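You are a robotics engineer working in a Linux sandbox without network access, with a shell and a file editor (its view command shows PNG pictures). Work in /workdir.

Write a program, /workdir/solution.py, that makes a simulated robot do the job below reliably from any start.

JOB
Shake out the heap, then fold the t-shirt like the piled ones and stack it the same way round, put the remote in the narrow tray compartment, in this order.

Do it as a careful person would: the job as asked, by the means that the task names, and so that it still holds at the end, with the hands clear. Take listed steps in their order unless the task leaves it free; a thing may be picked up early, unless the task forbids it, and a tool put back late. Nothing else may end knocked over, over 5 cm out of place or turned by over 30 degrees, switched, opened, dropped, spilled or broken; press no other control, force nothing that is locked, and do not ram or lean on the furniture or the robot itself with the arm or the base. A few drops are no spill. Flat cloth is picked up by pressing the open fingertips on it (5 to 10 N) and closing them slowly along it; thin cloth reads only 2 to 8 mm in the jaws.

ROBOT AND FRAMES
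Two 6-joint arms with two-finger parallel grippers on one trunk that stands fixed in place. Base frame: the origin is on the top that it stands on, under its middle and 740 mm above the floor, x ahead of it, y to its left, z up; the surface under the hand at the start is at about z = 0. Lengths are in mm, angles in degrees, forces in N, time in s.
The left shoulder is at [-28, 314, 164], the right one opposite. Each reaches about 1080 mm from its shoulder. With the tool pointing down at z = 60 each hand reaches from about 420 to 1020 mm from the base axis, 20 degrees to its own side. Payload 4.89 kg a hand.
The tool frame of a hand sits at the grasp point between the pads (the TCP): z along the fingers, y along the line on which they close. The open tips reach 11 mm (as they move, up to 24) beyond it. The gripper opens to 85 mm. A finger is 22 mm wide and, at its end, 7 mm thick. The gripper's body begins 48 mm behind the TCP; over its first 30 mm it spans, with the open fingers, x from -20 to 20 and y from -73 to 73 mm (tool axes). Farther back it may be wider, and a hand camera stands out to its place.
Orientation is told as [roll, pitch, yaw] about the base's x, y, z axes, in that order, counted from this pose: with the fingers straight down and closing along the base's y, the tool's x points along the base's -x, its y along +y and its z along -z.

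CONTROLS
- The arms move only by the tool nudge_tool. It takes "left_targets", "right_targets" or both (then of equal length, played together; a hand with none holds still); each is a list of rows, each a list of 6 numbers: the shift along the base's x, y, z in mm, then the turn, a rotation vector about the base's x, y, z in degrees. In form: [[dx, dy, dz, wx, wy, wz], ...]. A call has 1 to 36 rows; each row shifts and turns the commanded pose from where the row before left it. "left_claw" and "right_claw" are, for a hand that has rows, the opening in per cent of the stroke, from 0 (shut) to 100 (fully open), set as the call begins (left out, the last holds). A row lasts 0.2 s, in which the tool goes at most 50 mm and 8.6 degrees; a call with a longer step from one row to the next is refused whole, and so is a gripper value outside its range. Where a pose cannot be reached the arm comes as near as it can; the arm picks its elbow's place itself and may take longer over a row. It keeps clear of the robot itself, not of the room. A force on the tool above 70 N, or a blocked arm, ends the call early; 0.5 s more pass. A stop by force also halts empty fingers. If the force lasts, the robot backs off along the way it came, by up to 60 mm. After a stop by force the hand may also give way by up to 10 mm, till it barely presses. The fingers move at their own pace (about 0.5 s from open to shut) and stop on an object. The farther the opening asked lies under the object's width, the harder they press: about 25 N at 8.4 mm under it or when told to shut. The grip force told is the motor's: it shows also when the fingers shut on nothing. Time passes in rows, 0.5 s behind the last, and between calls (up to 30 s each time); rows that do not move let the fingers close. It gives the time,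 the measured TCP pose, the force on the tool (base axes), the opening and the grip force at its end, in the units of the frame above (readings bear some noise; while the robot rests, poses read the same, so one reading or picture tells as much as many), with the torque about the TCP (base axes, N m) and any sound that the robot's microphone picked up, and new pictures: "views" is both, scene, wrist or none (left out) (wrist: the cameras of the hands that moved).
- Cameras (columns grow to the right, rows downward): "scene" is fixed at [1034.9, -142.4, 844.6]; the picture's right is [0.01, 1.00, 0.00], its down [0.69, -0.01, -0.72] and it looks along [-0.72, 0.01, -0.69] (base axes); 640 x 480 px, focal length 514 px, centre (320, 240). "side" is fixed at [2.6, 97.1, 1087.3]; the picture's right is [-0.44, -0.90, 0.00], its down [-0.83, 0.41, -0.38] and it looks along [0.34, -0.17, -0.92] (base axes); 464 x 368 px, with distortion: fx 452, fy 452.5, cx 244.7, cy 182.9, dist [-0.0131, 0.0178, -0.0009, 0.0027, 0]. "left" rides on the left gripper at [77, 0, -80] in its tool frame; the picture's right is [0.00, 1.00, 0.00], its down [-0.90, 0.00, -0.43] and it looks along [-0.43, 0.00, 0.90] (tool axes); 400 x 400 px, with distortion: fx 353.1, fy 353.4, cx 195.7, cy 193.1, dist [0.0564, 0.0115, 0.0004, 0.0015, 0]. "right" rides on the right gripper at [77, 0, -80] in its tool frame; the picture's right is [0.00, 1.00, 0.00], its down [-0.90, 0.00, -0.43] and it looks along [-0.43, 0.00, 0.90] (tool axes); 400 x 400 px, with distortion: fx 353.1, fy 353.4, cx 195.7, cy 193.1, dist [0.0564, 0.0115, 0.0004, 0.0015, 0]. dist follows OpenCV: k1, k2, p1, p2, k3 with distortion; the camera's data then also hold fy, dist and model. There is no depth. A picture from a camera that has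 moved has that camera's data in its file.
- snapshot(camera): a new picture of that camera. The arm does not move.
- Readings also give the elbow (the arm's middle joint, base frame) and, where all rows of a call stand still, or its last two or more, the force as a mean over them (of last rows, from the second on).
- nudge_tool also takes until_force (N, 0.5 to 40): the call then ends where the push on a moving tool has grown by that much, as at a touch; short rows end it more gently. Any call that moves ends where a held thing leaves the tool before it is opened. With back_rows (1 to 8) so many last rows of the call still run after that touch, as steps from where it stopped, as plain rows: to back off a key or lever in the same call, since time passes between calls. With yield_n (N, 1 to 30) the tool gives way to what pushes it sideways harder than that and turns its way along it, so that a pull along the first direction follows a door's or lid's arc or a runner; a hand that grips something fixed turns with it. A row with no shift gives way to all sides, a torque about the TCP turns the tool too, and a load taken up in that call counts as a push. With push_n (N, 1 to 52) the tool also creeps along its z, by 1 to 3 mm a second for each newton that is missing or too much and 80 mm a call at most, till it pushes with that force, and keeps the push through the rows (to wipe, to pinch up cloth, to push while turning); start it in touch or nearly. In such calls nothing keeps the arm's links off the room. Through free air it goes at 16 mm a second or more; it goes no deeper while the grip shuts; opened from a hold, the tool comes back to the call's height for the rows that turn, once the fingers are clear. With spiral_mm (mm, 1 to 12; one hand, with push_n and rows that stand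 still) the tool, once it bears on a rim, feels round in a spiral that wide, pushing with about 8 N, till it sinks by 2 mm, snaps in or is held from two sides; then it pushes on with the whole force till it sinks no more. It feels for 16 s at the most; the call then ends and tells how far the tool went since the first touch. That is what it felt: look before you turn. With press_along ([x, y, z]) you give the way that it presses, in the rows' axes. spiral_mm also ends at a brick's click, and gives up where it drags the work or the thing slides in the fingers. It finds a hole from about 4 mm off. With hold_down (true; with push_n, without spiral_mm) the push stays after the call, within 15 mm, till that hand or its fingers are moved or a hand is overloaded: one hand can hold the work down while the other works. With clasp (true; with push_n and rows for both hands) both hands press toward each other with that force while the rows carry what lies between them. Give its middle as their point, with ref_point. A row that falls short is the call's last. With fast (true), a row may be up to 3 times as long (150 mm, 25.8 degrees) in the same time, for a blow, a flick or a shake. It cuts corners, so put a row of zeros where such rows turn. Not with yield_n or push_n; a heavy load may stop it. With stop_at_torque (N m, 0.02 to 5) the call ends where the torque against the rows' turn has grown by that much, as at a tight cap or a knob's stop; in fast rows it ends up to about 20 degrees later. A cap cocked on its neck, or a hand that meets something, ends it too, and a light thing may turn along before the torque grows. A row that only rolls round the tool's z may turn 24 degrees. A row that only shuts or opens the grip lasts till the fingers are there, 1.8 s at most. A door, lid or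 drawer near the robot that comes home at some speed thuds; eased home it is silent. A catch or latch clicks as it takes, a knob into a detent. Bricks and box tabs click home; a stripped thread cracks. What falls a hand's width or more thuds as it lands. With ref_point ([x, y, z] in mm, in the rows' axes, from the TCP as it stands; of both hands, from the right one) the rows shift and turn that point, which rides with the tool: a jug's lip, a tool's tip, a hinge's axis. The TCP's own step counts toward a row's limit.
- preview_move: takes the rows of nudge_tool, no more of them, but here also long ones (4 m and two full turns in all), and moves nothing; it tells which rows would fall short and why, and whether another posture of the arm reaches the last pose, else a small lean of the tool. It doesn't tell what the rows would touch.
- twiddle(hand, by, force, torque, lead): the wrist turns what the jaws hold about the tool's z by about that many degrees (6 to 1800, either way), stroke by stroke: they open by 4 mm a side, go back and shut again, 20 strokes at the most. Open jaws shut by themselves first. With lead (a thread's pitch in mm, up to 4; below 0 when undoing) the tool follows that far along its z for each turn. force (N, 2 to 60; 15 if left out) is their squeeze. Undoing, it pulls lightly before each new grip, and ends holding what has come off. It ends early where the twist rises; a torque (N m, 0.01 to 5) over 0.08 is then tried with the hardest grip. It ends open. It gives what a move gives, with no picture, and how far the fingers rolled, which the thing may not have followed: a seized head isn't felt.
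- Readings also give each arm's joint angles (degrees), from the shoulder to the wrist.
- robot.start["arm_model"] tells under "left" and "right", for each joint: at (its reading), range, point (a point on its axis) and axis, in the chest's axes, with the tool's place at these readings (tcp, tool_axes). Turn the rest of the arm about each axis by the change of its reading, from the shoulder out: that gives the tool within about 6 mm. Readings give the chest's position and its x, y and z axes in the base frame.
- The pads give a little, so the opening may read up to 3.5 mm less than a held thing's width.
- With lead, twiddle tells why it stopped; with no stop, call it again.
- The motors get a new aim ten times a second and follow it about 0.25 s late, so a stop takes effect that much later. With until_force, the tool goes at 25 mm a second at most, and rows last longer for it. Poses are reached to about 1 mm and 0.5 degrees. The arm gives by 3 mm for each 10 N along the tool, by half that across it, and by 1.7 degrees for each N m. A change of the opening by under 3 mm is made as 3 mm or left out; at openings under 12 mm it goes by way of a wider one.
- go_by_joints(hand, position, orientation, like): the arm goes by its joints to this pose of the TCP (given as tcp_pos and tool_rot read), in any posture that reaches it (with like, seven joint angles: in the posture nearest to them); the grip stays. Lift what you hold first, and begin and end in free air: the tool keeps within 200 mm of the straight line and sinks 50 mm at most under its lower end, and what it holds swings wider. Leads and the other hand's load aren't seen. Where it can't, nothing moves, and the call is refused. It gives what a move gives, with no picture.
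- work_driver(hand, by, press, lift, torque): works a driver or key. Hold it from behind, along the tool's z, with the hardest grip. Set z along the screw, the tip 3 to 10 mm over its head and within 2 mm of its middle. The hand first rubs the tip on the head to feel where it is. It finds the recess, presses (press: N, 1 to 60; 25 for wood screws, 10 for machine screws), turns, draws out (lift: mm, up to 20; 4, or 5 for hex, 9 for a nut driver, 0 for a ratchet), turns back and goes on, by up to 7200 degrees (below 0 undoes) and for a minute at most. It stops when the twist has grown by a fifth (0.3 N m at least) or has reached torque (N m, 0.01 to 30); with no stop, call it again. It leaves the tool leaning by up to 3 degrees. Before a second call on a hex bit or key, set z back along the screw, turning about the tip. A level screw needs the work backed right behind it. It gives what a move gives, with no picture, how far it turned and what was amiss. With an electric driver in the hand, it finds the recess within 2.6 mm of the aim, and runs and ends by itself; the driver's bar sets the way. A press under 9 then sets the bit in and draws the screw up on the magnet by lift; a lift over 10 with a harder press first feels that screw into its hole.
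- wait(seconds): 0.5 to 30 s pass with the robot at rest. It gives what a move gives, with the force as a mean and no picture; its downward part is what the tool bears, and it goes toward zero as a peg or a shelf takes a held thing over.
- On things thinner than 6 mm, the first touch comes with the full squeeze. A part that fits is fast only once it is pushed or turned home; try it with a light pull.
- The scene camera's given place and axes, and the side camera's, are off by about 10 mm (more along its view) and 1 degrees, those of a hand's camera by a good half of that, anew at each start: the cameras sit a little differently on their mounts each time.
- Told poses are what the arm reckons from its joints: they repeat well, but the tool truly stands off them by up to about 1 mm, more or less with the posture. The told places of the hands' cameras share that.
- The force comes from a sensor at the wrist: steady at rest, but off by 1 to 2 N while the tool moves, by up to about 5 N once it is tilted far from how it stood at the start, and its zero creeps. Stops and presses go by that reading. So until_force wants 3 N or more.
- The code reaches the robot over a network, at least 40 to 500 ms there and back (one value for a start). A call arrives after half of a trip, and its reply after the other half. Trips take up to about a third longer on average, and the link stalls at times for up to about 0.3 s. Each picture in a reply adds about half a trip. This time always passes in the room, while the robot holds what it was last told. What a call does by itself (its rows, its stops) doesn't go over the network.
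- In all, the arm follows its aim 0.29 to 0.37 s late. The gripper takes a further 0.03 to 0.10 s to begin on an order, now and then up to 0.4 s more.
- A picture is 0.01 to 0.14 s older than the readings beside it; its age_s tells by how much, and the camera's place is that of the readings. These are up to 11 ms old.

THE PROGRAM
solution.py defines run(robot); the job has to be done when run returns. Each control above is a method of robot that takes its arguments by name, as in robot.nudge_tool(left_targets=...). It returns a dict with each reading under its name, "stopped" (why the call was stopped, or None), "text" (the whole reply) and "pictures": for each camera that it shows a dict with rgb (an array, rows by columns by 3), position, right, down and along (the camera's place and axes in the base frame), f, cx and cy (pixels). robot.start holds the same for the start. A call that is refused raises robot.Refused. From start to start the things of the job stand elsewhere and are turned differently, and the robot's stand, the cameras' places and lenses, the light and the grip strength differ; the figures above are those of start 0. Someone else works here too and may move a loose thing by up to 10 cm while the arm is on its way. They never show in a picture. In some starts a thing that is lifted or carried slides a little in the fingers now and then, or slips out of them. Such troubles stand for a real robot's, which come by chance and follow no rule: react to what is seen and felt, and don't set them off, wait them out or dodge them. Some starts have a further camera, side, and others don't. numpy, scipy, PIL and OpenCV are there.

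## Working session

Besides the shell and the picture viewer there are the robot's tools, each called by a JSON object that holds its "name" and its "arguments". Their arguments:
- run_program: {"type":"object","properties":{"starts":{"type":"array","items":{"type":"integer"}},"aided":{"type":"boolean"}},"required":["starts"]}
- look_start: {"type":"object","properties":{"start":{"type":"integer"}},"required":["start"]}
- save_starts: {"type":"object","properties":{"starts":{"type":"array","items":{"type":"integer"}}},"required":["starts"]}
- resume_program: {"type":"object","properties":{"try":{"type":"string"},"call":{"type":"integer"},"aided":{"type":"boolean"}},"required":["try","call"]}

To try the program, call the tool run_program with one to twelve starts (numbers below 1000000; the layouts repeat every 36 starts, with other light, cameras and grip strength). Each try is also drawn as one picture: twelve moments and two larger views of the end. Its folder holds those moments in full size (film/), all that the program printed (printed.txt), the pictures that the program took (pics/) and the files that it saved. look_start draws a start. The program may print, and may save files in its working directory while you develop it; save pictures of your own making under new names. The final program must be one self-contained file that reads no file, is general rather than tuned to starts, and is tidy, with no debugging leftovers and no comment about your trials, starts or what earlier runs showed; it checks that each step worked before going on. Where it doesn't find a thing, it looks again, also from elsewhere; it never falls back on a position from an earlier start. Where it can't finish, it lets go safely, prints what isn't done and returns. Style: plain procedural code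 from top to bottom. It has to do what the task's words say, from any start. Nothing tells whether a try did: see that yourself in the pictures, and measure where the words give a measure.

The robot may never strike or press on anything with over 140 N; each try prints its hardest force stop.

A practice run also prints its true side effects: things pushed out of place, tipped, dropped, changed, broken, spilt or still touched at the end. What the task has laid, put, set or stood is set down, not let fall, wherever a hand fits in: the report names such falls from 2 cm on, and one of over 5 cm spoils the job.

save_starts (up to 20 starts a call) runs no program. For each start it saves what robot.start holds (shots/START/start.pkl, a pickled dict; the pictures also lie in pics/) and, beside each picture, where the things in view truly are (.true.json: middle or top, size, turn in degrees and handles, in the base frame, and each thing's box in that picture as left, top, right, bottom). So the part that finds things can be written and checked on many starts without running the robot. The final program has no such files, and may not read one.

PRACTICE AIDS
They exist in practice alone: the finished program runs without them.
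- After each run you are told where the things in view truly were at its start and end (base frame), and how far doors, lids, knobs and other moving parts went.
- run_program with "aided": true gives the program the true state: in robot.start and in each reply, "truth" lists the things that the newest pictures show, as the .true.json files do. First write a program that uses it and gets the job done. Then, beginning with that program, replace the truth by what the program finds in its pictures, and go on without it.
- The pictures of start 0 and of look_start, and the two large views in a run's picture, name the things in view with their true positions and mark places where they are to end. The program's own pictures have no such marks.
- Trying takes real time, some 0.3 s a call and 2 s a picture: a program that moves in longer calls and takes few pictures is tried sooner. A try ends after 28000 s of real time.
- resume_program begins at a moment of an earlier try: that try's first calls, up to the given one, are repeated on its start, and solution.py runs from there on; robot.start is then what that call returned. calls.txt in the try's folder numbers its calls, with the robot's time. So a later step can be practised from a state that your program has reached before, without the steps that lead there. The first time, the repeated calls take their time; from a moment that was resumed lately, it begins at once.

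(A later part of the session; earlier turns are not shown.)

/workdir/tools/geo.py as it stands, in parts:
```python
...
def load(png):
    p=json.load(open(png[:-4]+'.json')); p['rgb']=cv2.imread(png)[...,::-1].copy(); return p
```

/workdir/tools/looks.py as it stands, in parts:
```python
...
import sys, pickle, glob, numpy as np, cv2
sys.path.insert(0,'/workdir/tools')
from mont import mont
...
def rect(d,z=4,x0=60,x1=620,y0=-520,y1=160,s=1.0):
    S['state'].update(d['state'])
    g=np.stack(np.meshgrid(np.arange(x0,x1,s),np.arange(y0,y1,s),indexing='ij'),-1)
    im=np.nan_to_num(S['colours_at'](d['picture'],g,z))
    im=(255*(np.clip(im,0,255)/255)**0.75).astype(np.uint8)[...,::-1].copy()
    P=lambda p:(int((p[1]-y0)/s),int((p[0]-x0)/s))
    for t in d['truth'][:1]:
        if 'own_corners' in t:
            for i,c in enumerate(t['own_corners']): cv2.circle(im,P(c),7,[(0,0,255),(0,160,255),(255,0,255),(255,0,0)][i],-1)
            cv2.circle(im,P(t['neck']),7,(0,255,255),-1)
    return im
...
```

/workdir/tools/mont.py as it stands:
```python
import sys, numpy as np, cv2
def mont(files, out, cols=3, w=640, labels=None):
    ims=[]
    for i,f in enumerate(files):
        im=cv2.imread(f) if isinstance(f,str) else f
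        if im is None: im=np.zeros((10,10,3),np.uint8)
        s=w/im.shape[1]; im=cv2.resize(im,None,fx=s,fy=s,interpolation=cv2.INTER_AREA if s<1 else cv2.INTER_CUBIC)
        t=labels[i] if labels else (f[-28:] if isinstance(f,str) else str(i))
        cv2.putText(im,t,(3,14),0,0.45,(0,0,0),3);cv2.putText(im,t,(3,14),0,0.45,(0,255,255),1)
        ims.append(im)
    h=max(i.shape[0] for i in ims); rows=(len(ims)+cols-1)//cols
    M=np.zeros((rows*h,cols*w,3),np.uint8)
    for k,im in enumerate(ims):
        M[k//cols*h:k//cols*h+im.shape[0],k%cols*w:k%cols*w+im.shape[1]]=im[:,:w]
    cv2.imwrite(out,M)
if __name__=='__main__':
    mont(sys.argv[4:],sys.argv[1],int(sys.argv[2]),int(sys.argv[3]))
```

View /workdir/viz/a.png

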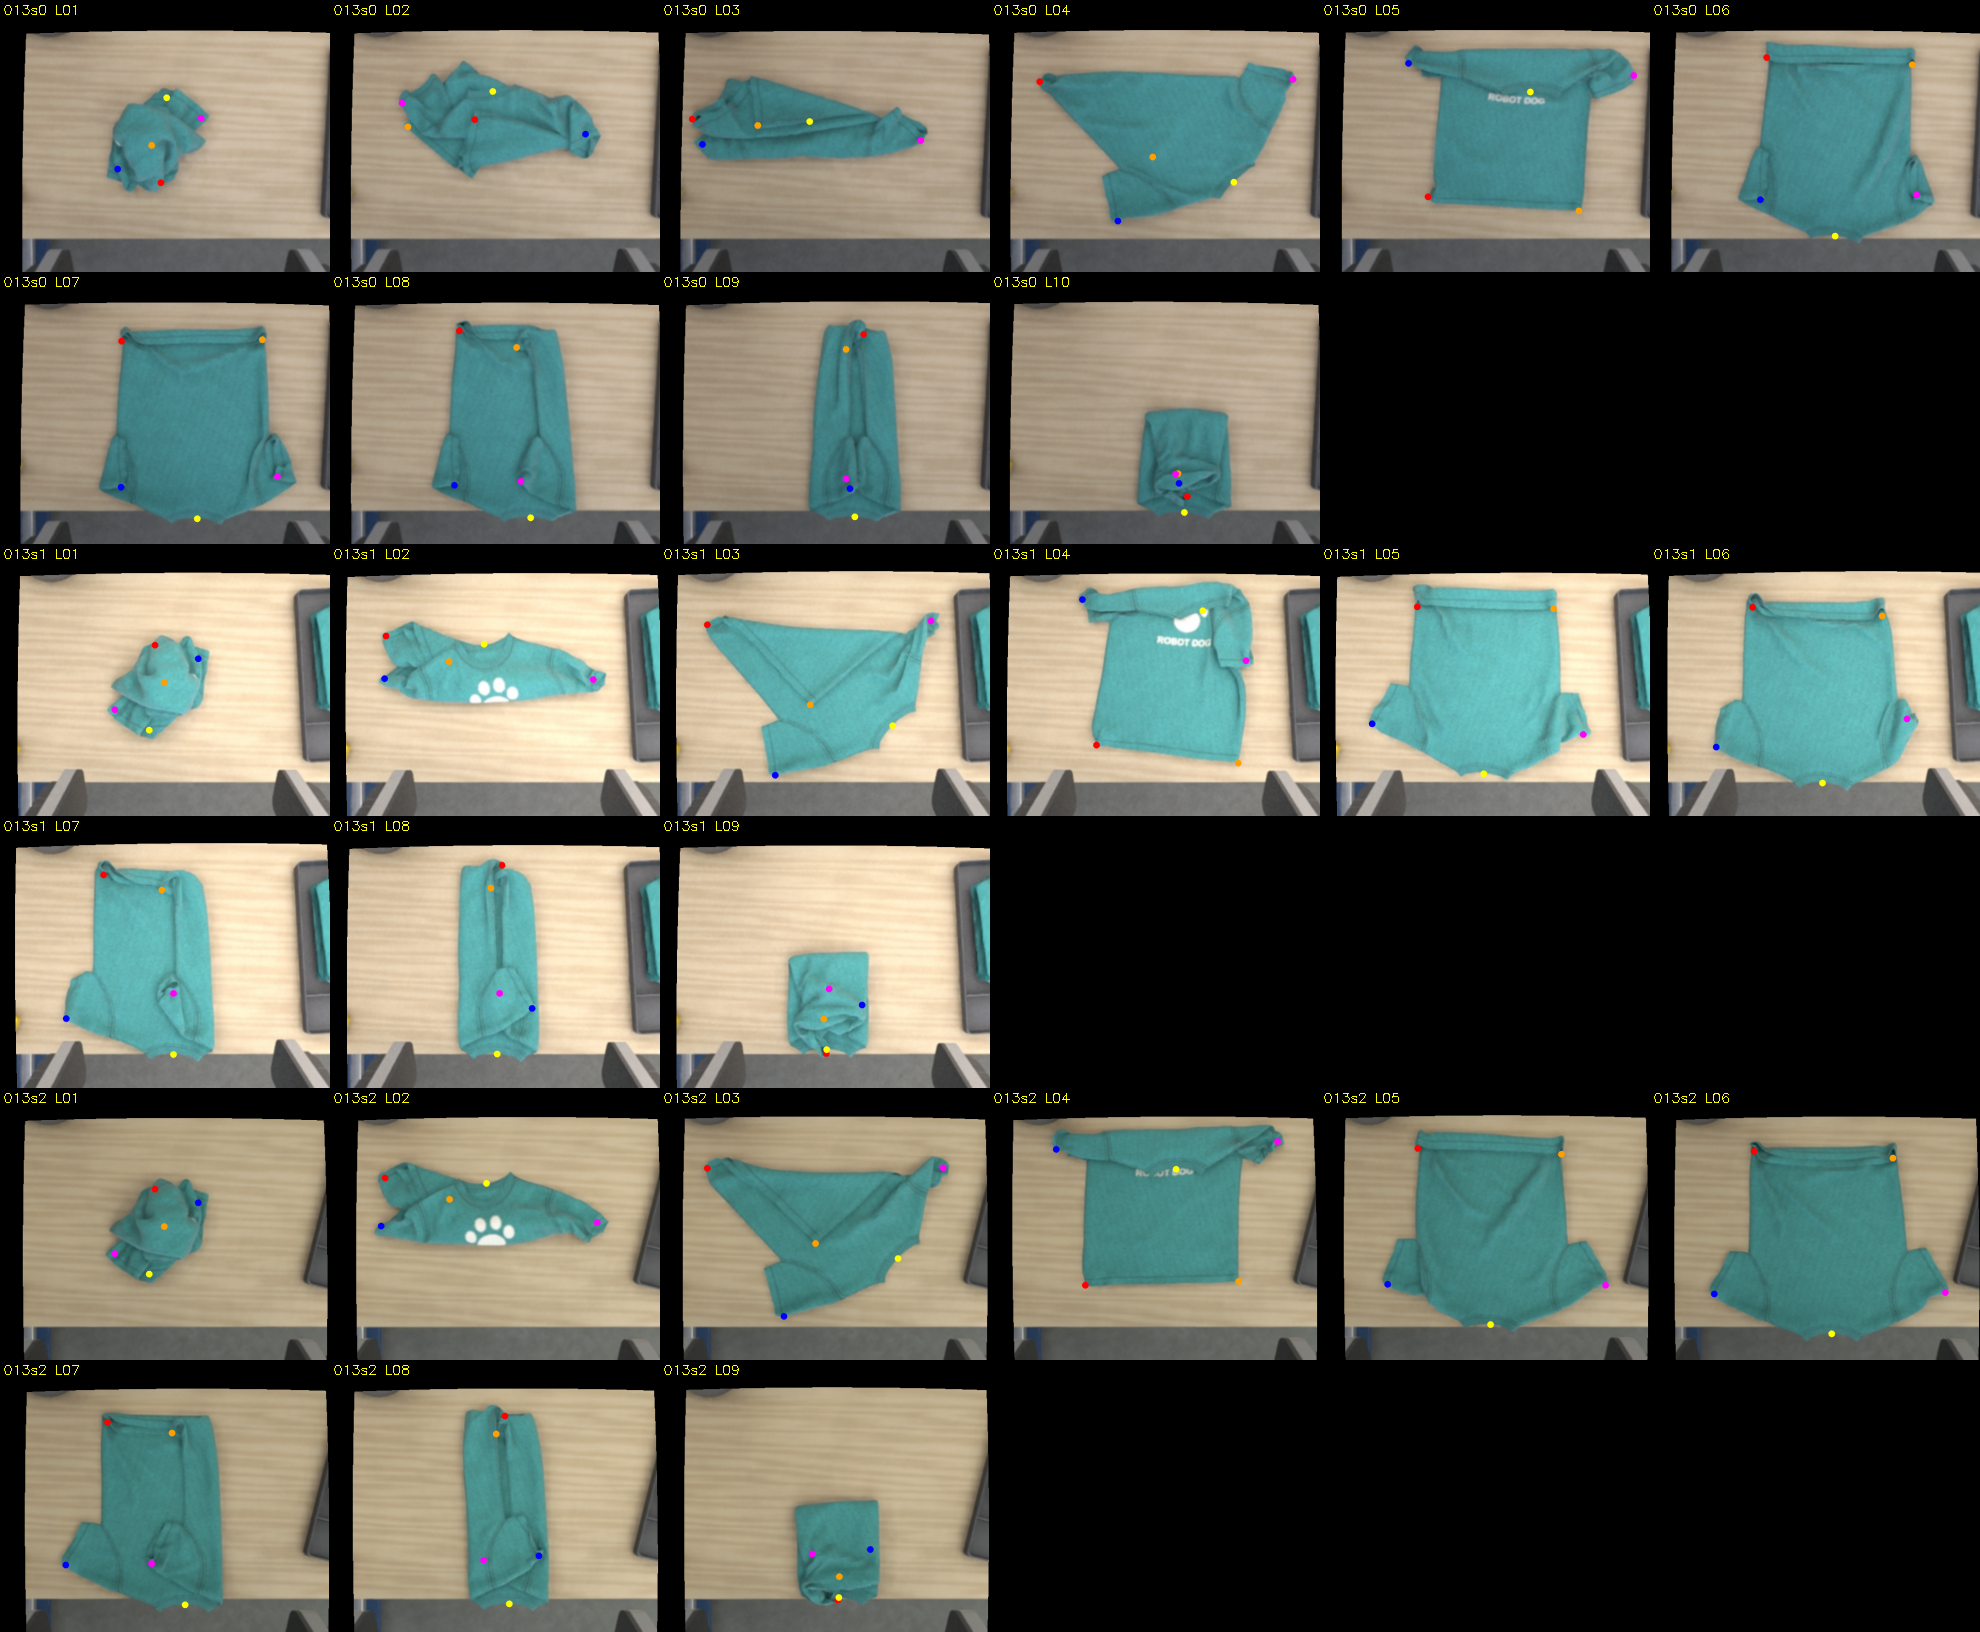

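View /workdir/viz/b.png

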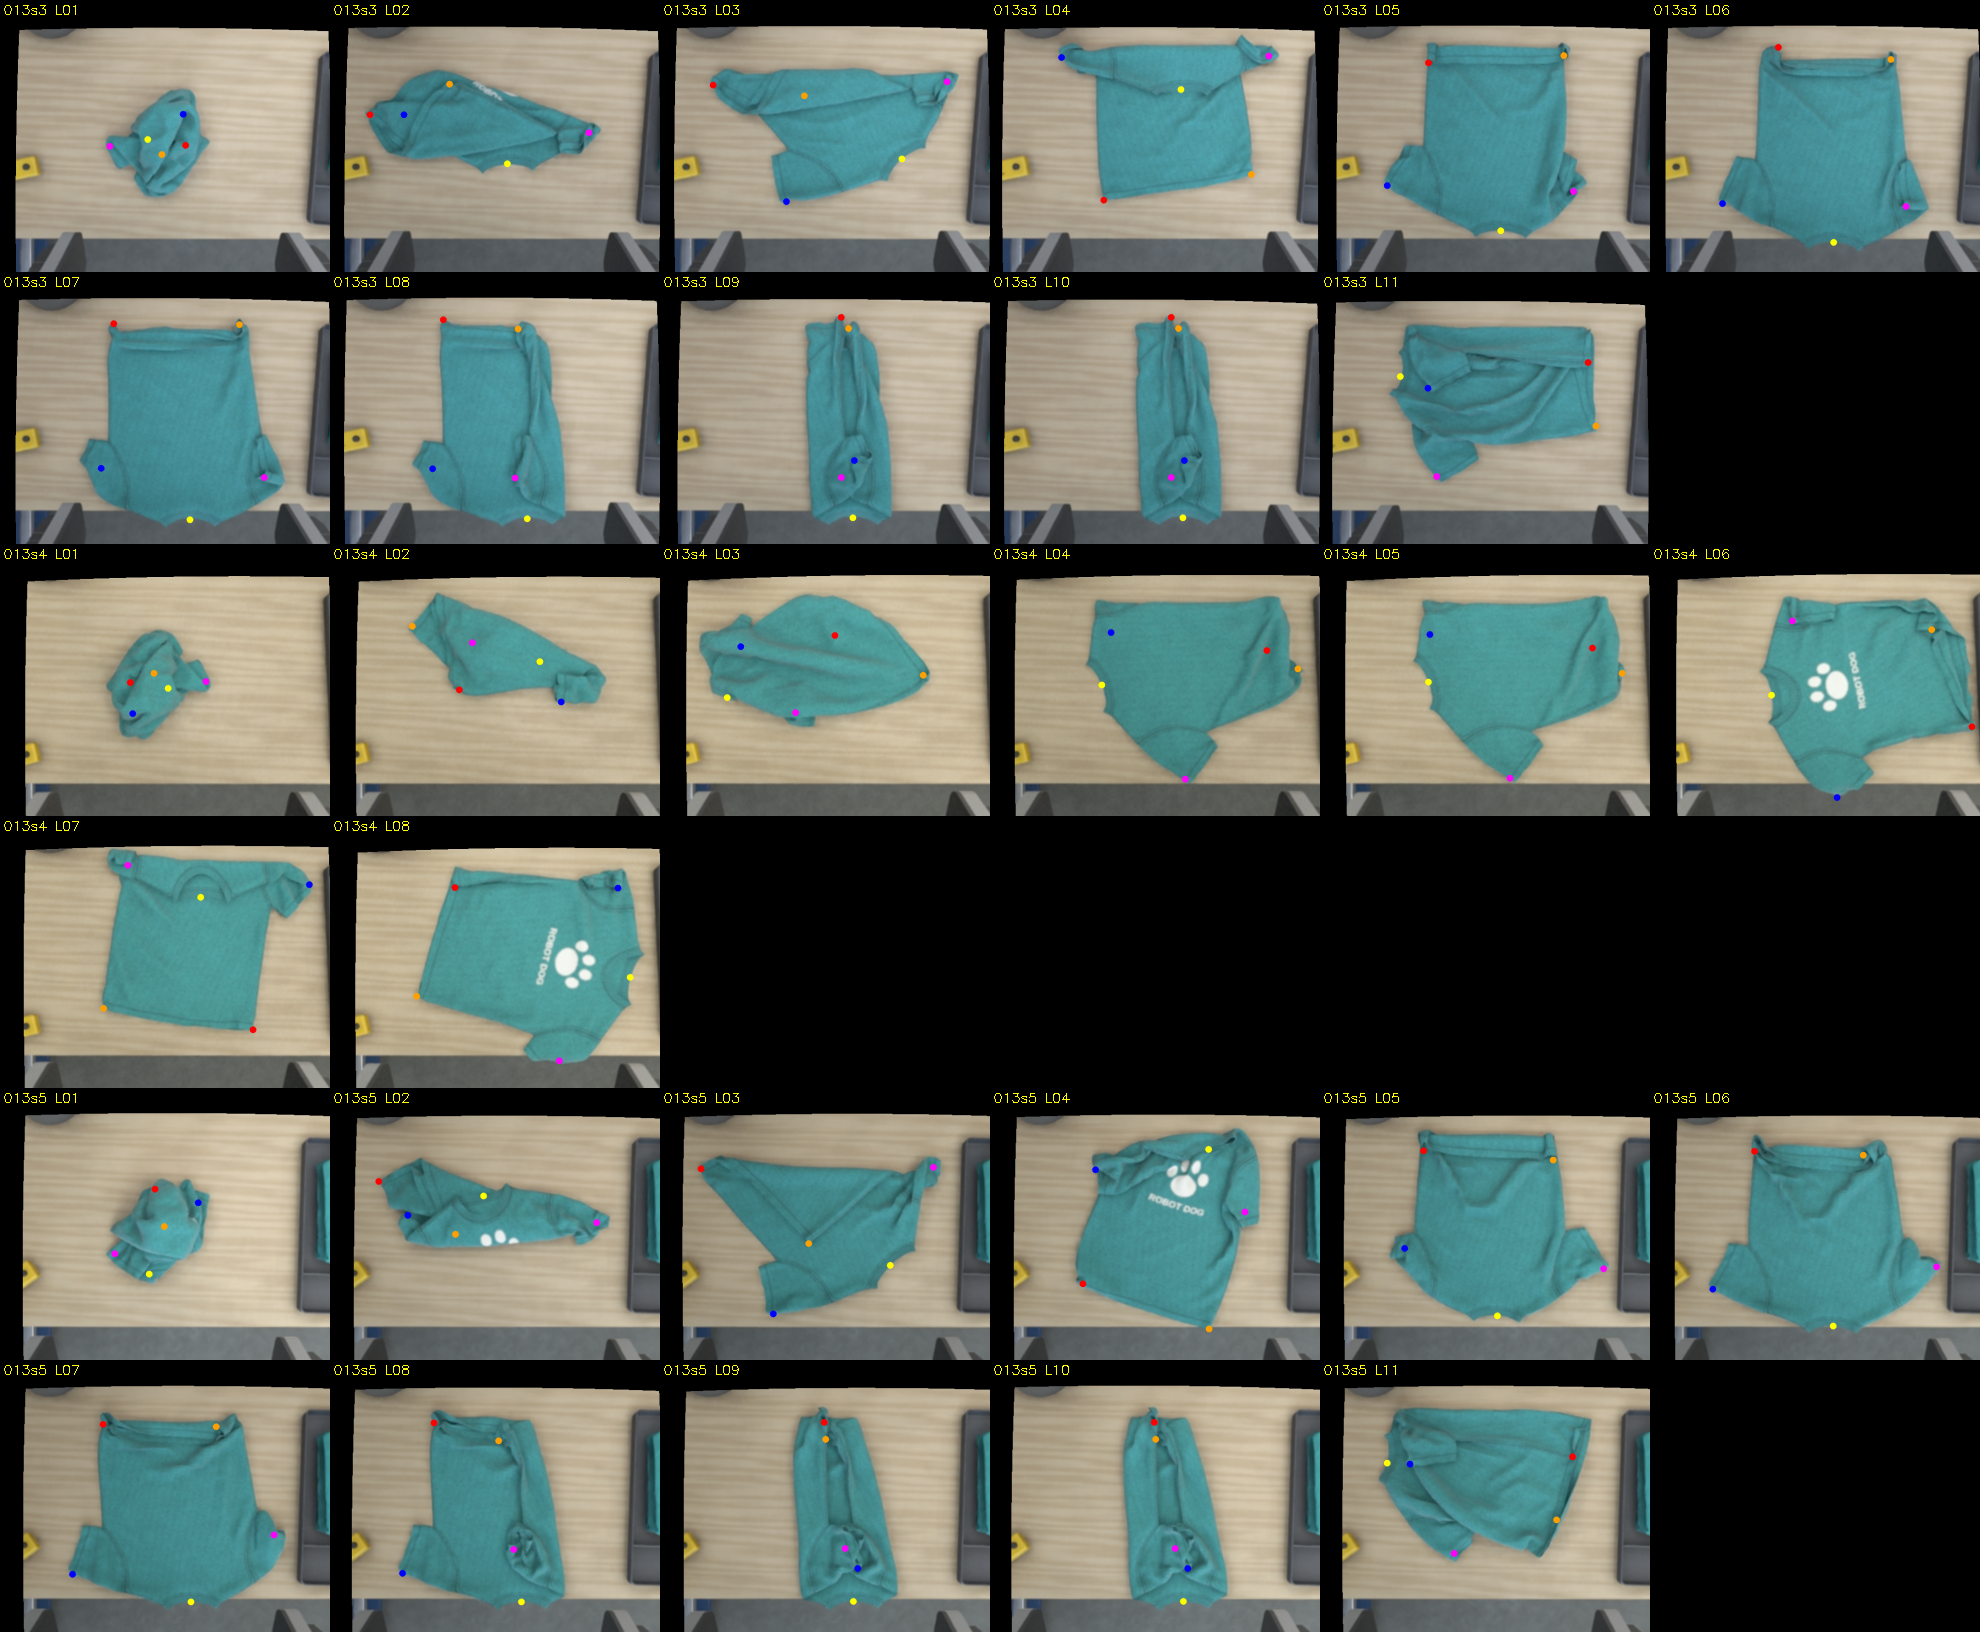

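View /workdir/viz/c.png

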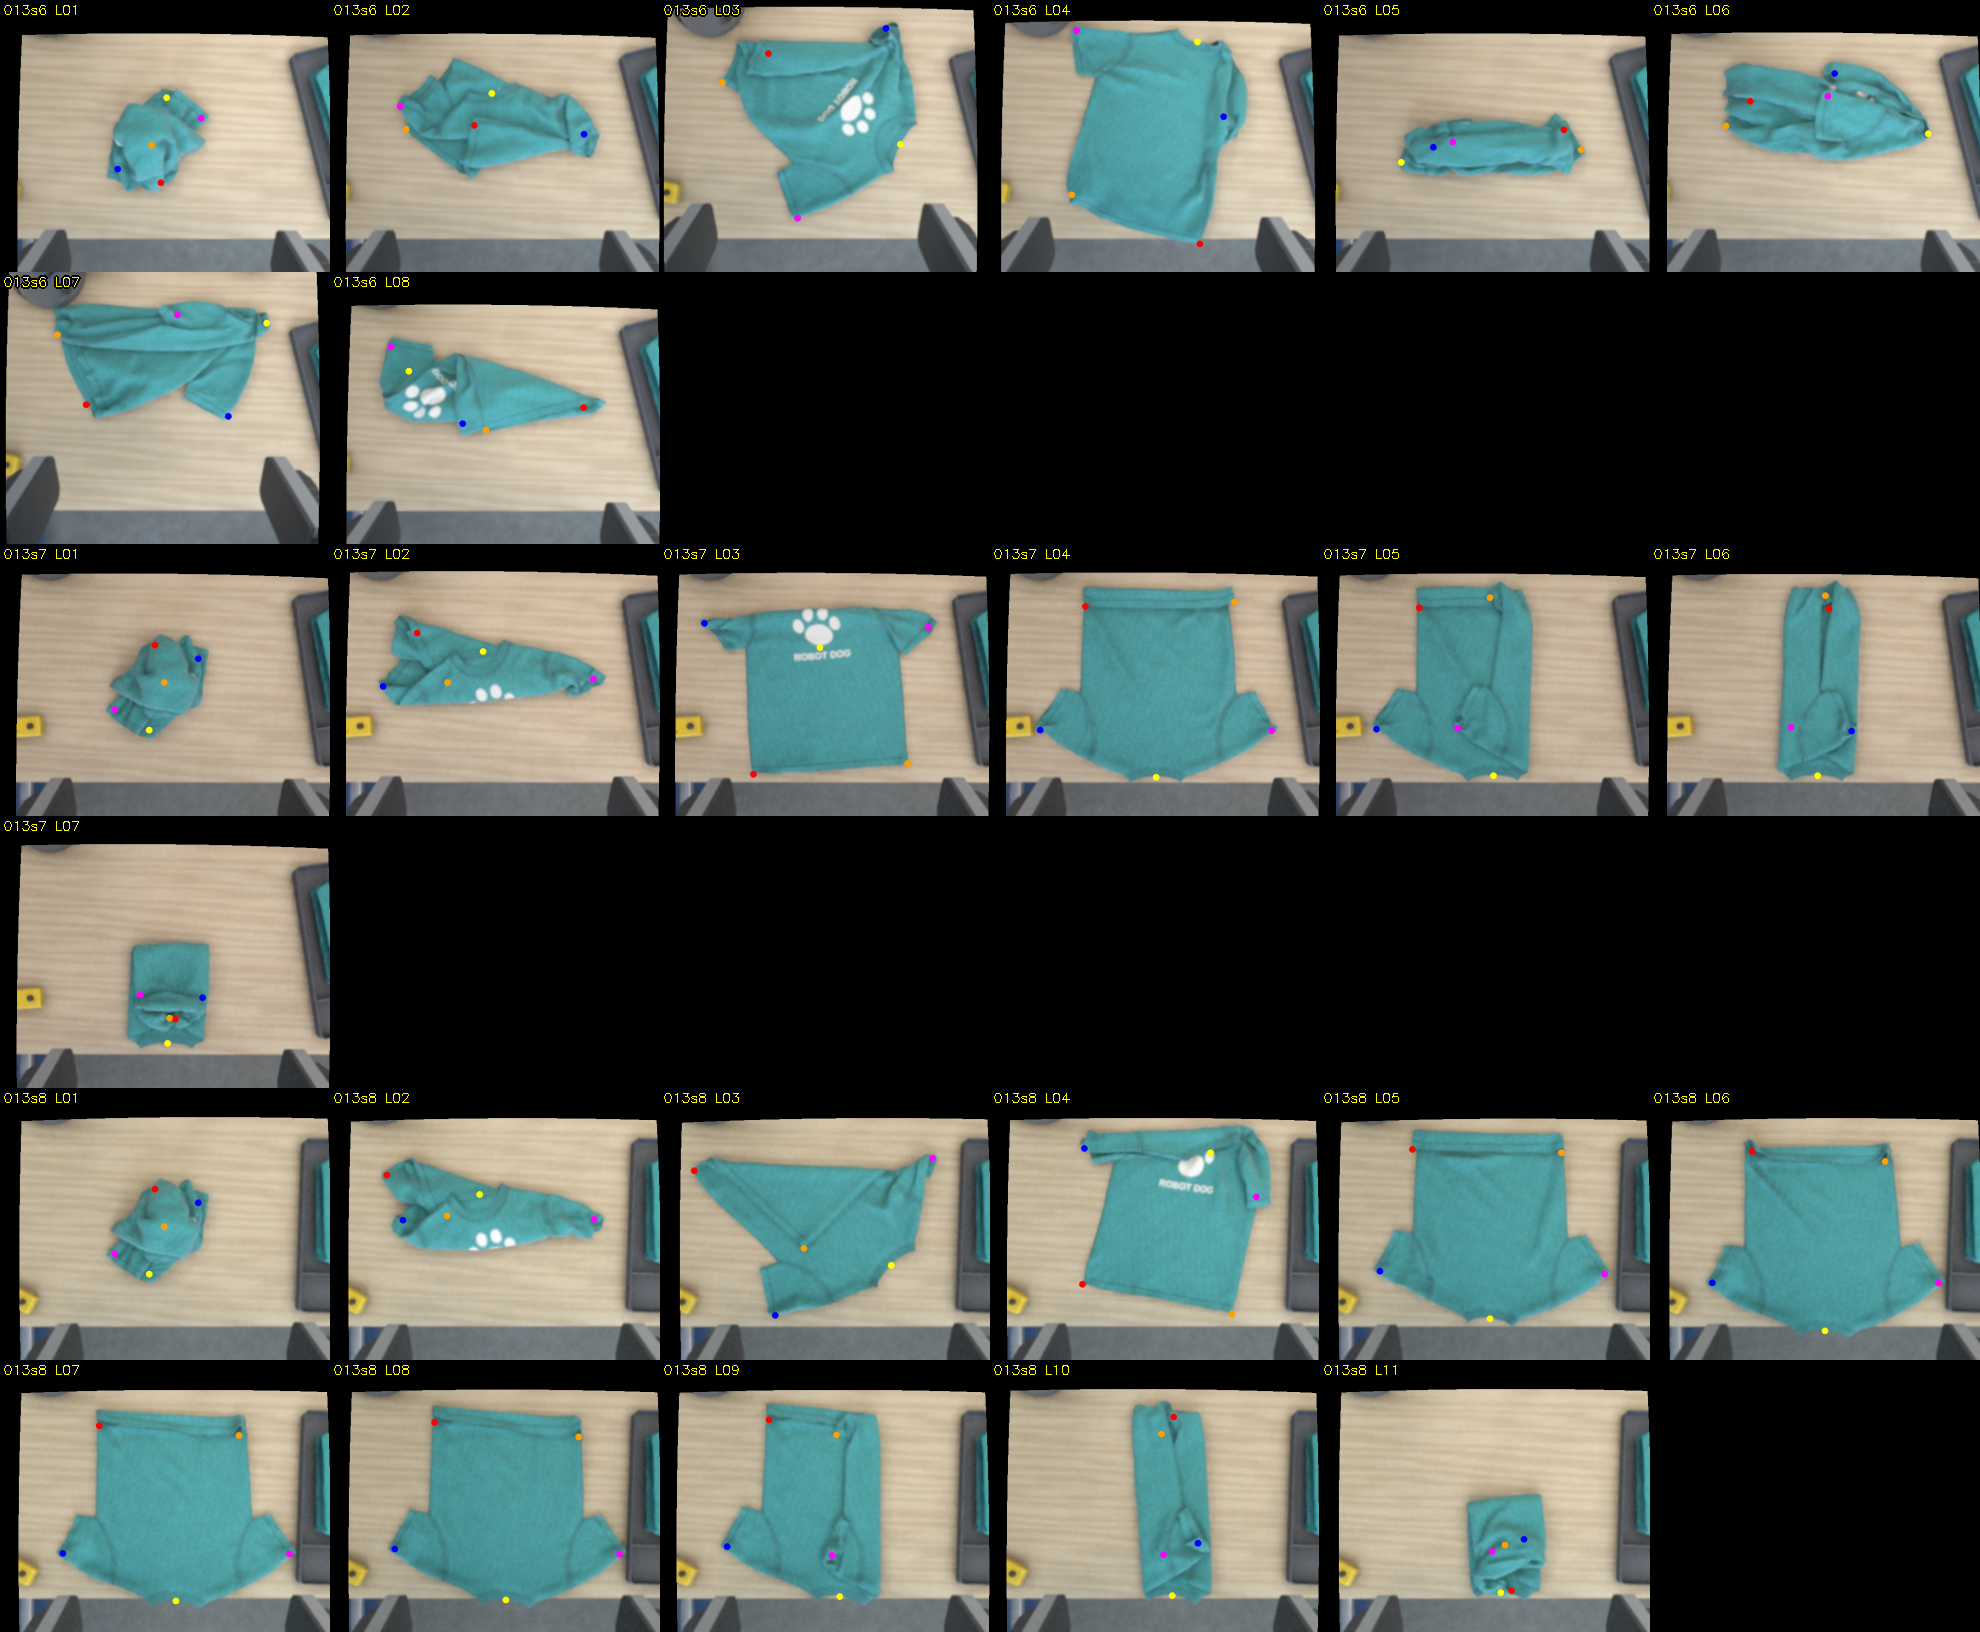

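View /workdir/viz/d.png

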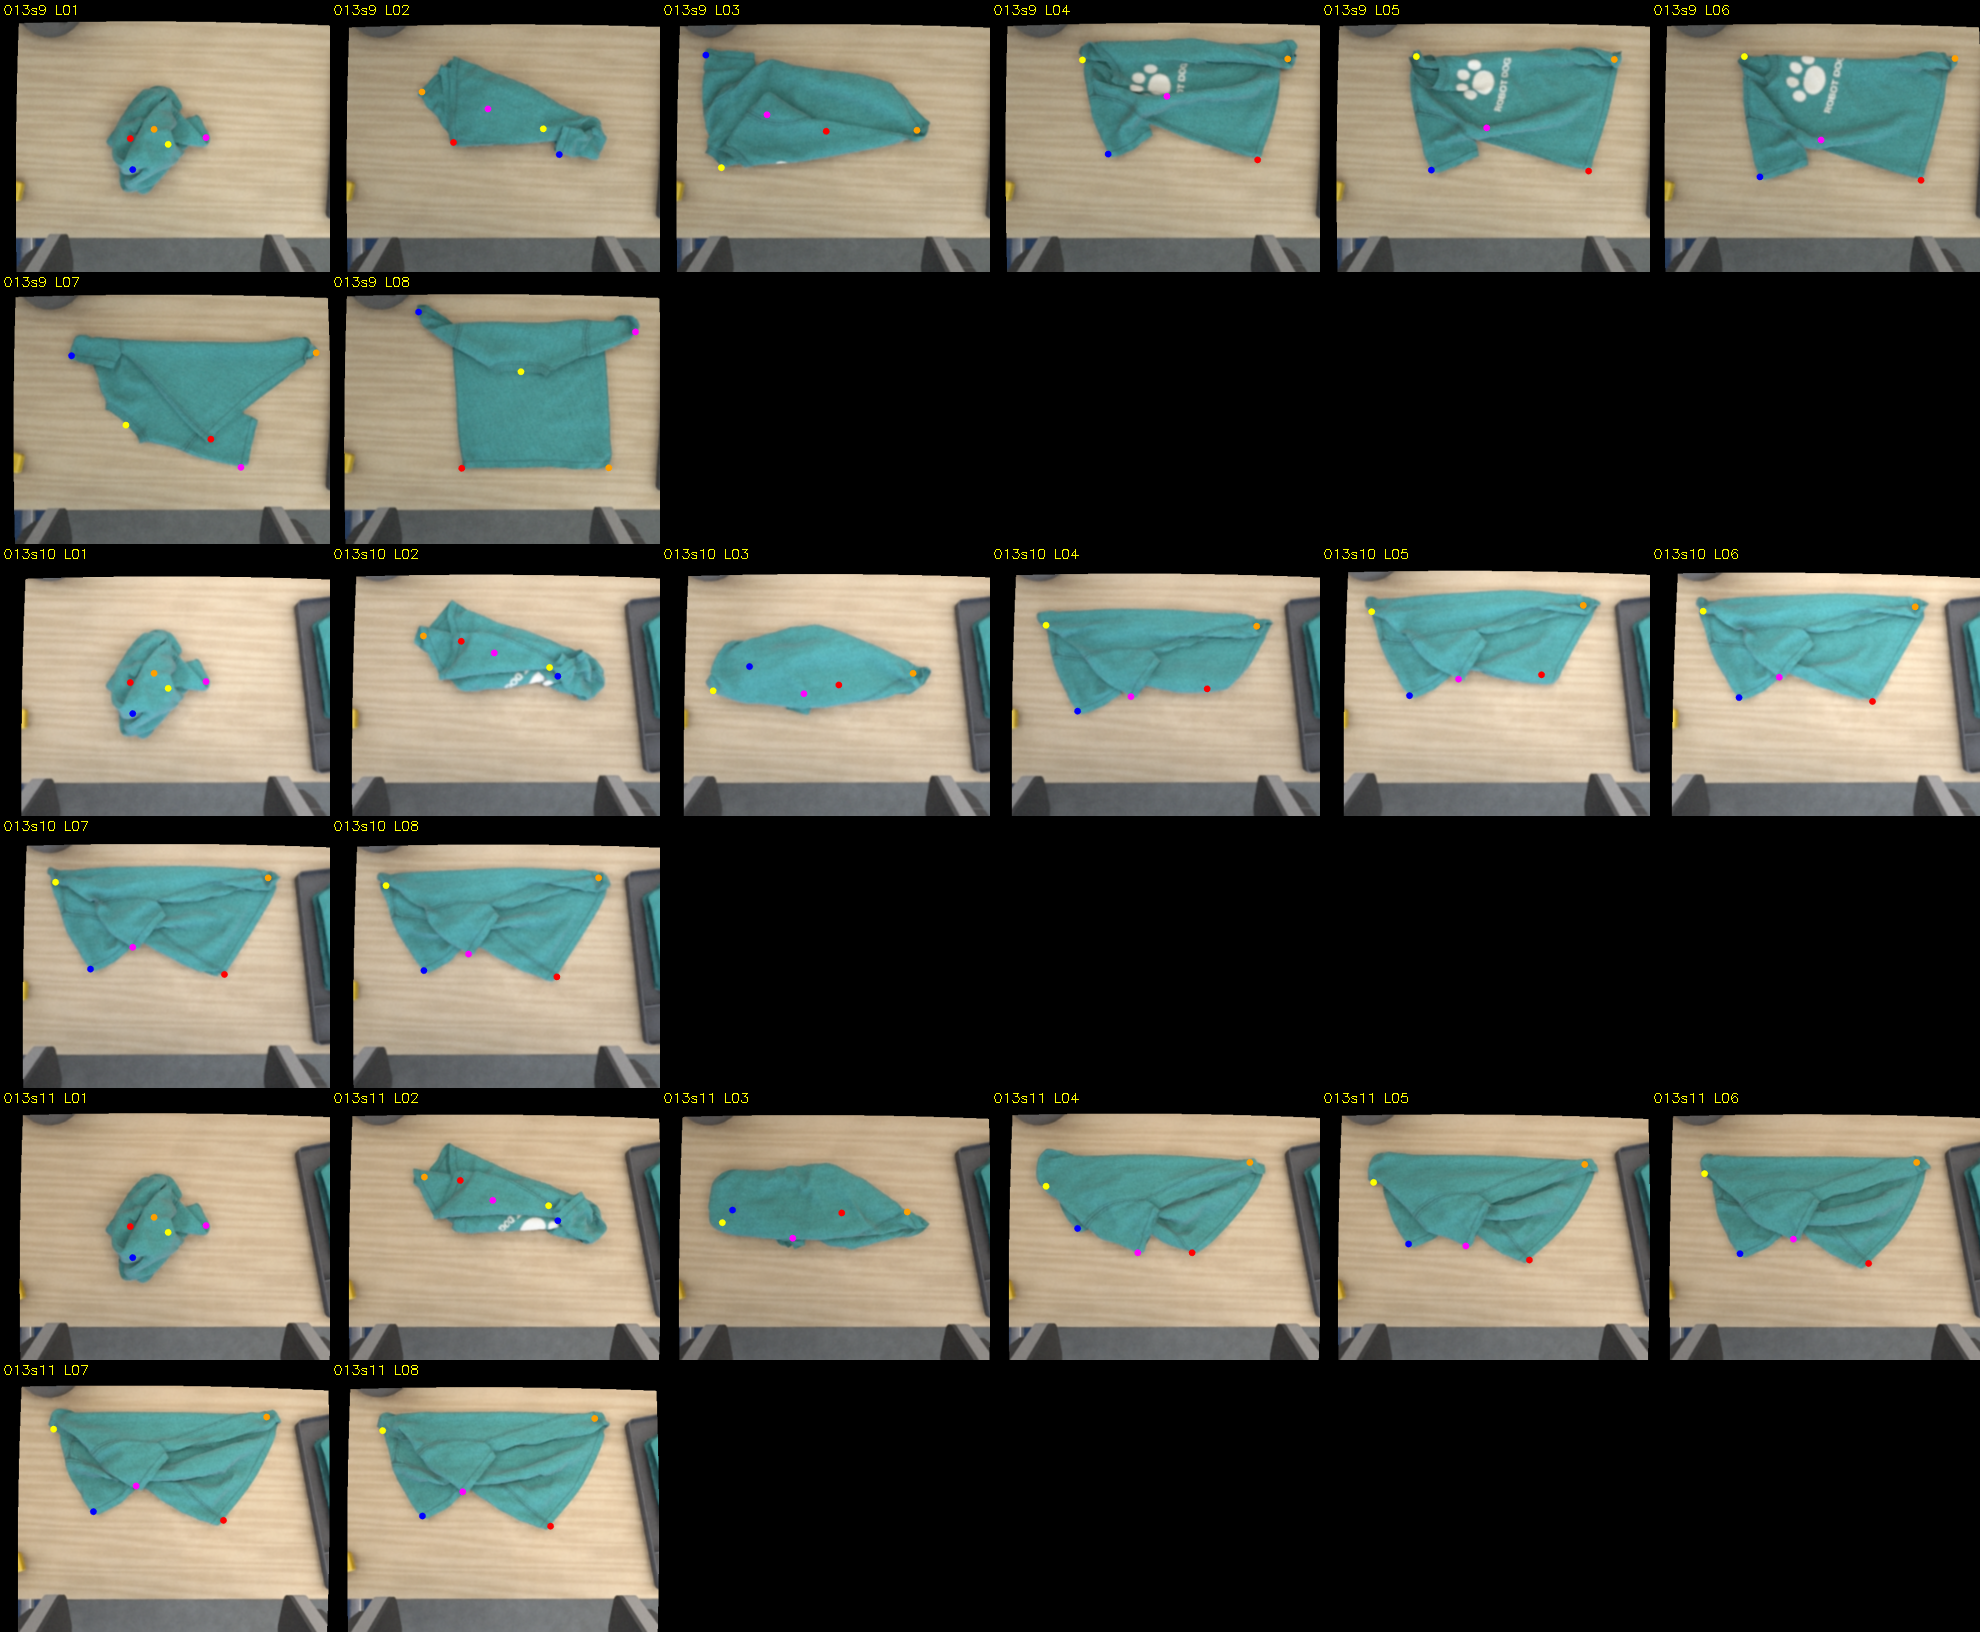

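```bash
cd /workdir && python3 -c "
import cv2
im=cv2.imread('runs/013_start0/film.png'); print(im.shape)
"; ls runs/013_start0 runs/013_start0/film; for s in 3 5; do grep -A14 strip runs/013_start$s/printed.txt | head -22 | cut -c1-170; done; grep -B3 -A3 -E "force|Setb" runs/013_start8/printed.txt | cut -c1-190 | head -40; grep -A8 "LOOK 4" runs/013_start6/printed.txt | cut -c1-190;  grep -A8 "LOOK 4" runs/013_start4/printed.txt | cut -c1-190
```

```text
(1000, 1280, 3)
runs/013_start0:
calls.txt
film
film.png
look01.pkl
look02.pkl
look03.pkl
look04.pkl
look05.pkl
look06.pkl
look07.pkl
look08.pkl
look09.pkl
look10.pkl
pics
printed.txt
solution.py
tray01.pkl
tray02.pkl
tray03.pkl

runs/013_start0/film:
00_0s.png
01_28s.png
02_49s.png
03_76s.png
04_97s.png
05_125s.png
06_149s.png
07_192s.png
08_226s.png
09_284s.png
10_336s.png
11_406s.png
      strip [ 580.1 -121.     4.5] size [427. 169.]
Setback in folding and stacking the shirt: the arms have no room for a move
  let go         c=132 t=319 w=2206 | l [450, 469, 281, -20, 0, 0] F=[0, -1, 0] o=22.1 g=0 | r [451, -164, 457, 0, 25, 0] F=[0, 0, 1] o=85.2 g=0 | 
mkeys(goals, width),
    ~~~~~~^^^^^^^^^^^^^^^^^^^^^^^^^^^^^^^^^^^^^^^^^^^^^^^^^^^^^^^^^^^^^^^^^^^^^^^^^^^^^^^^^^^^^^^^^^
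           then={hand: shifted(goal, z=11) for hand, goal in goals.items()})
           ^^^^^^^^^^^^^^^^^^^^^^^^^^^^^^^^^^^^^^^^^^^^^^^^^^^^^^^^^^^^^^^^^
  File "solution.py", line 328, in travel
    return follow(best[1], jaws)
  File "solution.py", line 271, in follow
    raise Setback("the arms have no room for a move")
<run_path>.Setback: the arms have no room for a move

  LOOK 10        c=136 t=324 w=2214 | l [451, 470, 280, -20, 0, 0] F=[-1, -1, 0] o=30.0 g=0 | r [451, -165, 458, 0, 25, 0] F=[0, 0, 1] o=85.2 g=0 | 
      own [[153, -147, 16], [176, -132, 25], [483, -147, 7], [448, -120, 33]] neck [566, -123, -9] open 0.43 top 50.0
      strip [ 575.1 -123.4    7.9] size [418. 198.]
Setback in folding and stacking the shirt: the arms have no room for a move
  let go         c=129 t=329 w=2012 | l [450, 470, 281, -20, 0, 0] F=[0, -1, 0] o=22.4 g=0 | r [451, -166, 458, 0, 25, 0] F=[1, -1, 2] o=85.1 g=0 | 
mkeys(goals, width),
    ~~~~~~^^^^^^^^^^^^^^^^^^^^^^^^^^^^^^^^^^^^^^^^^^^^^^^^^^^^^^^^^^^^^^^^^^^^^^^^^^^^^^^^^^^^^^^^^^
           then={hand: shifted(goal, z=11) for hand, goal in goals.items()})
           ^^^^^^^^^^^^^^^^^^^^^^^^^^^^^^^^^^^^^^^^^^^^^^^^^^^^^^^^^^^^^^^^^
  File "solution.py", line 328, in travel
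    return follow(best[1], jaws)
  File "solution.py", line 271, in follow
    raise Setback("the arms have no room for a move")
<run_path>.Setback: the arms have no room for a move

  LOOK 10        c=133 t=334 w=2020 | l [450, 470, 280, -20, 0, 0] F=[0, -1, 0] o=30.4 g=0 | r [451, -165, 458, 0, 25, 0] F=[1, -2, 3] o=85.1 g=0 | 
      own [[188, -182, 51], [223, -179, 11], [448, -139, 7], [489, -113, 21]] neck [557, -122, 2] open 0.45 top 51.0
  LOOK 4         c=76 t=172 w=917 | l [451, 470, 280, -20, 0, 0] F=[0, 0, 0] o=30.4 g=0 | r [421, -177, 458, 0, 25, 0] F=[0, 0, 0] o=85.3 g=0 | 
      own [[562, -88, 8], [461, -352, 7], [122, -342, 21], [300, -39, 1]] neck [146, -93, 5] open 0.84 top 38.0
      area 124852 print 0
      hem (array([ 520., -236.,  160.]), 0.97) HOLD ('hem and sleeve', [525, -88], [307, -7])
  pinch True     c=84 t=193 w=1086 | l [525, -88, 3, -110, 0, 0] F=[0, 0, 5] o=3.2 g=34 | r [309, -1, 5, -110, -4, -11] F=[0, 0, 2] o=3.2 g=34 | 
  slack 222      c=85 t=198 w=1146 | l [469, -108, 448, 2, 0, 0] F=[0, 0, 0] o=3.2 g=34 | r [470, -330, 449, 1, 0, 0] F=[0, 1, 0] o=3.2 g=34 | 
  taut 263       c=87 t=202 w=1176 | l [469, -87, 448, 2, 0, 0] F=[0, -1, 0] o=3.2 g=34 | r [470, -350, 448, 1, 0, 0] F=[-1, 1, 0] o=3.2 g=34 | 
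Setback in folding and stacking the shirt: the arms have no room for a move
  let go         c=87 t=202 w=1176 | l [469, -87, 448, 2, 0, 0] F=[0, -1, 0] o=3.2 g=34 | r [470, -350, 448, 1, 0, 0] F=[-1, 1, 0] o=3.2 g=34 | 
  LOOK 4         c=69 t=163 w=753 | l [450, 470, 280, -20, 0, 0] F=[0, 0, 0] o=30.4 g=0 | r [452, -165, 458, 0, 25, 0] F=[0, 1, 0] o=85.1 g=0 | 
      own [[279, 50, 2], [317, 114, 13], [544, -118, 10], [242, -271, 1]] neck [350, -290, 2] open 0.74 top 27.0
      area 111564 print 0
      body [ 154.7 -258.4   36.4] misfit 41.4
      hem (array([ 180., -160.,    4.]), 0.8) HOLD ('hem', [181, 65], [188, -291])
  pinch True     c=73 t=172 w=810 | l [182, 63, 3, 1, 0, 0] F=[0, -3, 6] o=3.5 g=29 | r [184, -292, 9, 17, 33, 9] F=[0, 2, 3] o=3.5 g=29 | 
  slack 345      c=74 t=176 w=858 | l [470, 51, 448, 1, 0, 0] F=[0, -1, 0] o=3.5 g=29 | r [470, -294, 449, 16, 13, 0] F=[0, 1, 0] o=3.5 g=28 | 
  taut 352       c=76 t=178 w=882 | l [469, 54, 447, 1, 0, 0] F=[0, -1, 0] o=3.5 g=29 | r [470, -298, 449, 16, 13, 0] F=[0, 1, 0] o=3.5 g=29 | 
  release        c=78 t=187 w=971 | l [180, 54, 7, 1, 13, 0] F=[1, -2, 2] o=3.5 g=29 | r [181, -298, 9, 16, 26, 22] F=[1, 0, 6] o=3.5 g=29 | 
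```

```bash
cd /workdir && cat > tools/trays.py <<'E'
import sys, pickle, glob, numpy as np, cv2
sys.path.insert(0,'/workdir/tools')
from looks import *
ims=[];lab=[]
for f in sys.argv[4:]:
    d=pickle.load(open(f,'rb')); d['truth']=[t for t in d['truth'] if 'own_corners' in t and t['centre'][1]>100][:1]
    c=d['state']['tray']
    ims.append(rect(d,60,c[0]-210,c[0]+210,c[1]-160,c[1]+160,0.7)); lab.append(f.split('runs/')[-1].replace('_start','s').replace('.pkl',''))
mont(ims,sys.argv[1],int(sys.argv[3]),int(sys.argv[2]),lab)
E
python3 tools/trays.py viz/a.png 330 6 runs/013_start0/tray02.pkl runs/013_start{0,1,2,7,8}/tray03.pkl; python3 - <<'E'
import cv2,numpy as np
a=cv2.imread('/workdir/viz/a.png')
ims=[cv2.imread('/workdir/runs/013_start%d/film.png'%s)[520:] for s in (0,2)]
print([i.shape for i in ims],a.shape)
b=np.vstack(ims); W=max(a.shape[1],b.shape[1])
pad=lambda i:np.pad(i,((0,0),(0,W-i.shape[1]),(0,0)))
cv2.imwrite('/workdir/viz/a.png',np.vstack([pad(a),pad(b)]))
E
grep -A1 "TRAY" runs/013_start{0,1,2,7,8}/printed.txt | grep true | awk 'NR%3==0' | cut -c1-420 | head; python3 -c "
import pickle;d=pickle.load(open('runs/013_start0/tray03.pkl','rb'))
for t in d['truth']: print(t)"
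```

```text
[(480, 1280, 3), (480, 1280, 3)] (433, 1980, 3)
runs/013_start0/printed.txt-      true [('narrow', [474.0, 258.0, 4.0], 87.0)] [([327.0, 274.0, 63.0], [[416.0, 195.0, 68.0], [421.0, 347.0, 65.0], [220.0, 367.0, 49.0], [228.0, 183.0, 47.0]], [209.0, 277.0, 47.0])]
runs/013_start1/printed.txt-      true [('narrow', [462.0, 220.0, 4.0], 93.0)] [([310.0, 218.0, 63.0], [[405.0, 152.0, 64.0], [392.0, 294.0, 73.0], [195.0, 290.0, 56.0], [222.0, 120.0, 52.0]], [209.0, 189.0, 47.0])]
runs/013_start1/printed.txt-      true [('narrow', [462.0, 220.0, 4.0], 93.0)] [([310.0, 218.0, 63.0], [[405.0, 152.0, 64.0], [392.0, 294.0, 73.0], [195.0, 290.0, 56.0], [222.0, 120.0, 52.0]], [209.0, 189.0, 47.0])]
runs/013_start1/printed.txt-      true [('narrow', [462.0, 220.0, 4.0], 93.0)] [([310.0, 218.0, 63.0], [[405.0, 152.0, 64.0], [392.0, 294.0, 73.0], [195.0, 290.0, 56.0], [222.0, 120.0, 52.0]], [209.0, 189.0, 47.0])]
runs/013_start2/printed.txt-      true [('narrow', [451.0, 226.0, 4.0], 76.0)] []
runs/013_start7/printed.txt-      true [('narrow', [461.0, 243.0, 4.0], 99.0)] []
runs/013_start7/printed.txt-      true [('narrow', [464.0, 243.0, 4.0], 99.0)] [([315.0, 220.0, 61.0], [[424.0, 176.0, 65.0], [380.0, 316.0, 72.0], [190.0, 270.0, 61.0], [236.0, 109.0, 52.0]], [209.0, 184.0, 47.0])]
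runs/013_start7/printed.txt-      true [('narrow', [464.0, 243.0, 4.0], 99.0)] [([315.0, 220.0, 61.0], [[424.0, 176.0, 65.0], [380.0, 316.0, 72.0], [190.0, 270.0, 61.0], [236.0, 109.0, 52.0]], [209.0, 184.0, 47.0])]
runs/013_start7/printed.txt-      true [('narrow', [464.0, 243.0, 4.0], 99.0)] [([315.0, 220.0, 61.0], [[424.0, 176.0, 65.0], [380.0, 316.0, 72.0], [190.0, 270.0, 61.0], [236.0, 109.0, 52.0]], [209.0, 184.0, 47.0])]
runs/013_start8/printed.txt-      true [('narrow', [484.0, 207.0, 4.0], 88.0)] [([333.0, 210.0, 62.0], [[419.0, 140.0, 67.0], [415.0, 283.0, 70.0], [248.0, 312.0, 56.0], [225.0, 130.0, 63.0]], [228.0, 176.0, 62.0])]
{'name': 'teal t-shirt', 'centre': [327.0, 274.0, 63.0], 'corners': [[416.0, 195.0, 68.0], [421.0, 347.0, 65.0], [220.0, 367.0, 49.0], [228.0, 183.0, 47.0]], 'top_z': 88.0, 'own_corners': [[273.0, 270.0, 47.0], [250.0, 298.0, 49.0], [269.0, 264.0, 75.0], [264.0, 274.0, 59.0]], 'lies_open': 0.26, 'neck': [209.0, 277.0, 47.0]}
{'name': 'remote', 'centre': [447.0, -530.0, 13.0], 'size': [110.0, 40.0, 25.0], 'yaw': 69.0, 'tilt': 0, 'foot_top_z': [0.0, 25.0]}
{'name': 'narrow tray compartment', 'top': [474.0, 258.0, 4.0], 'size': [220.0, 70.0], 'yaw': 87.0}
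```

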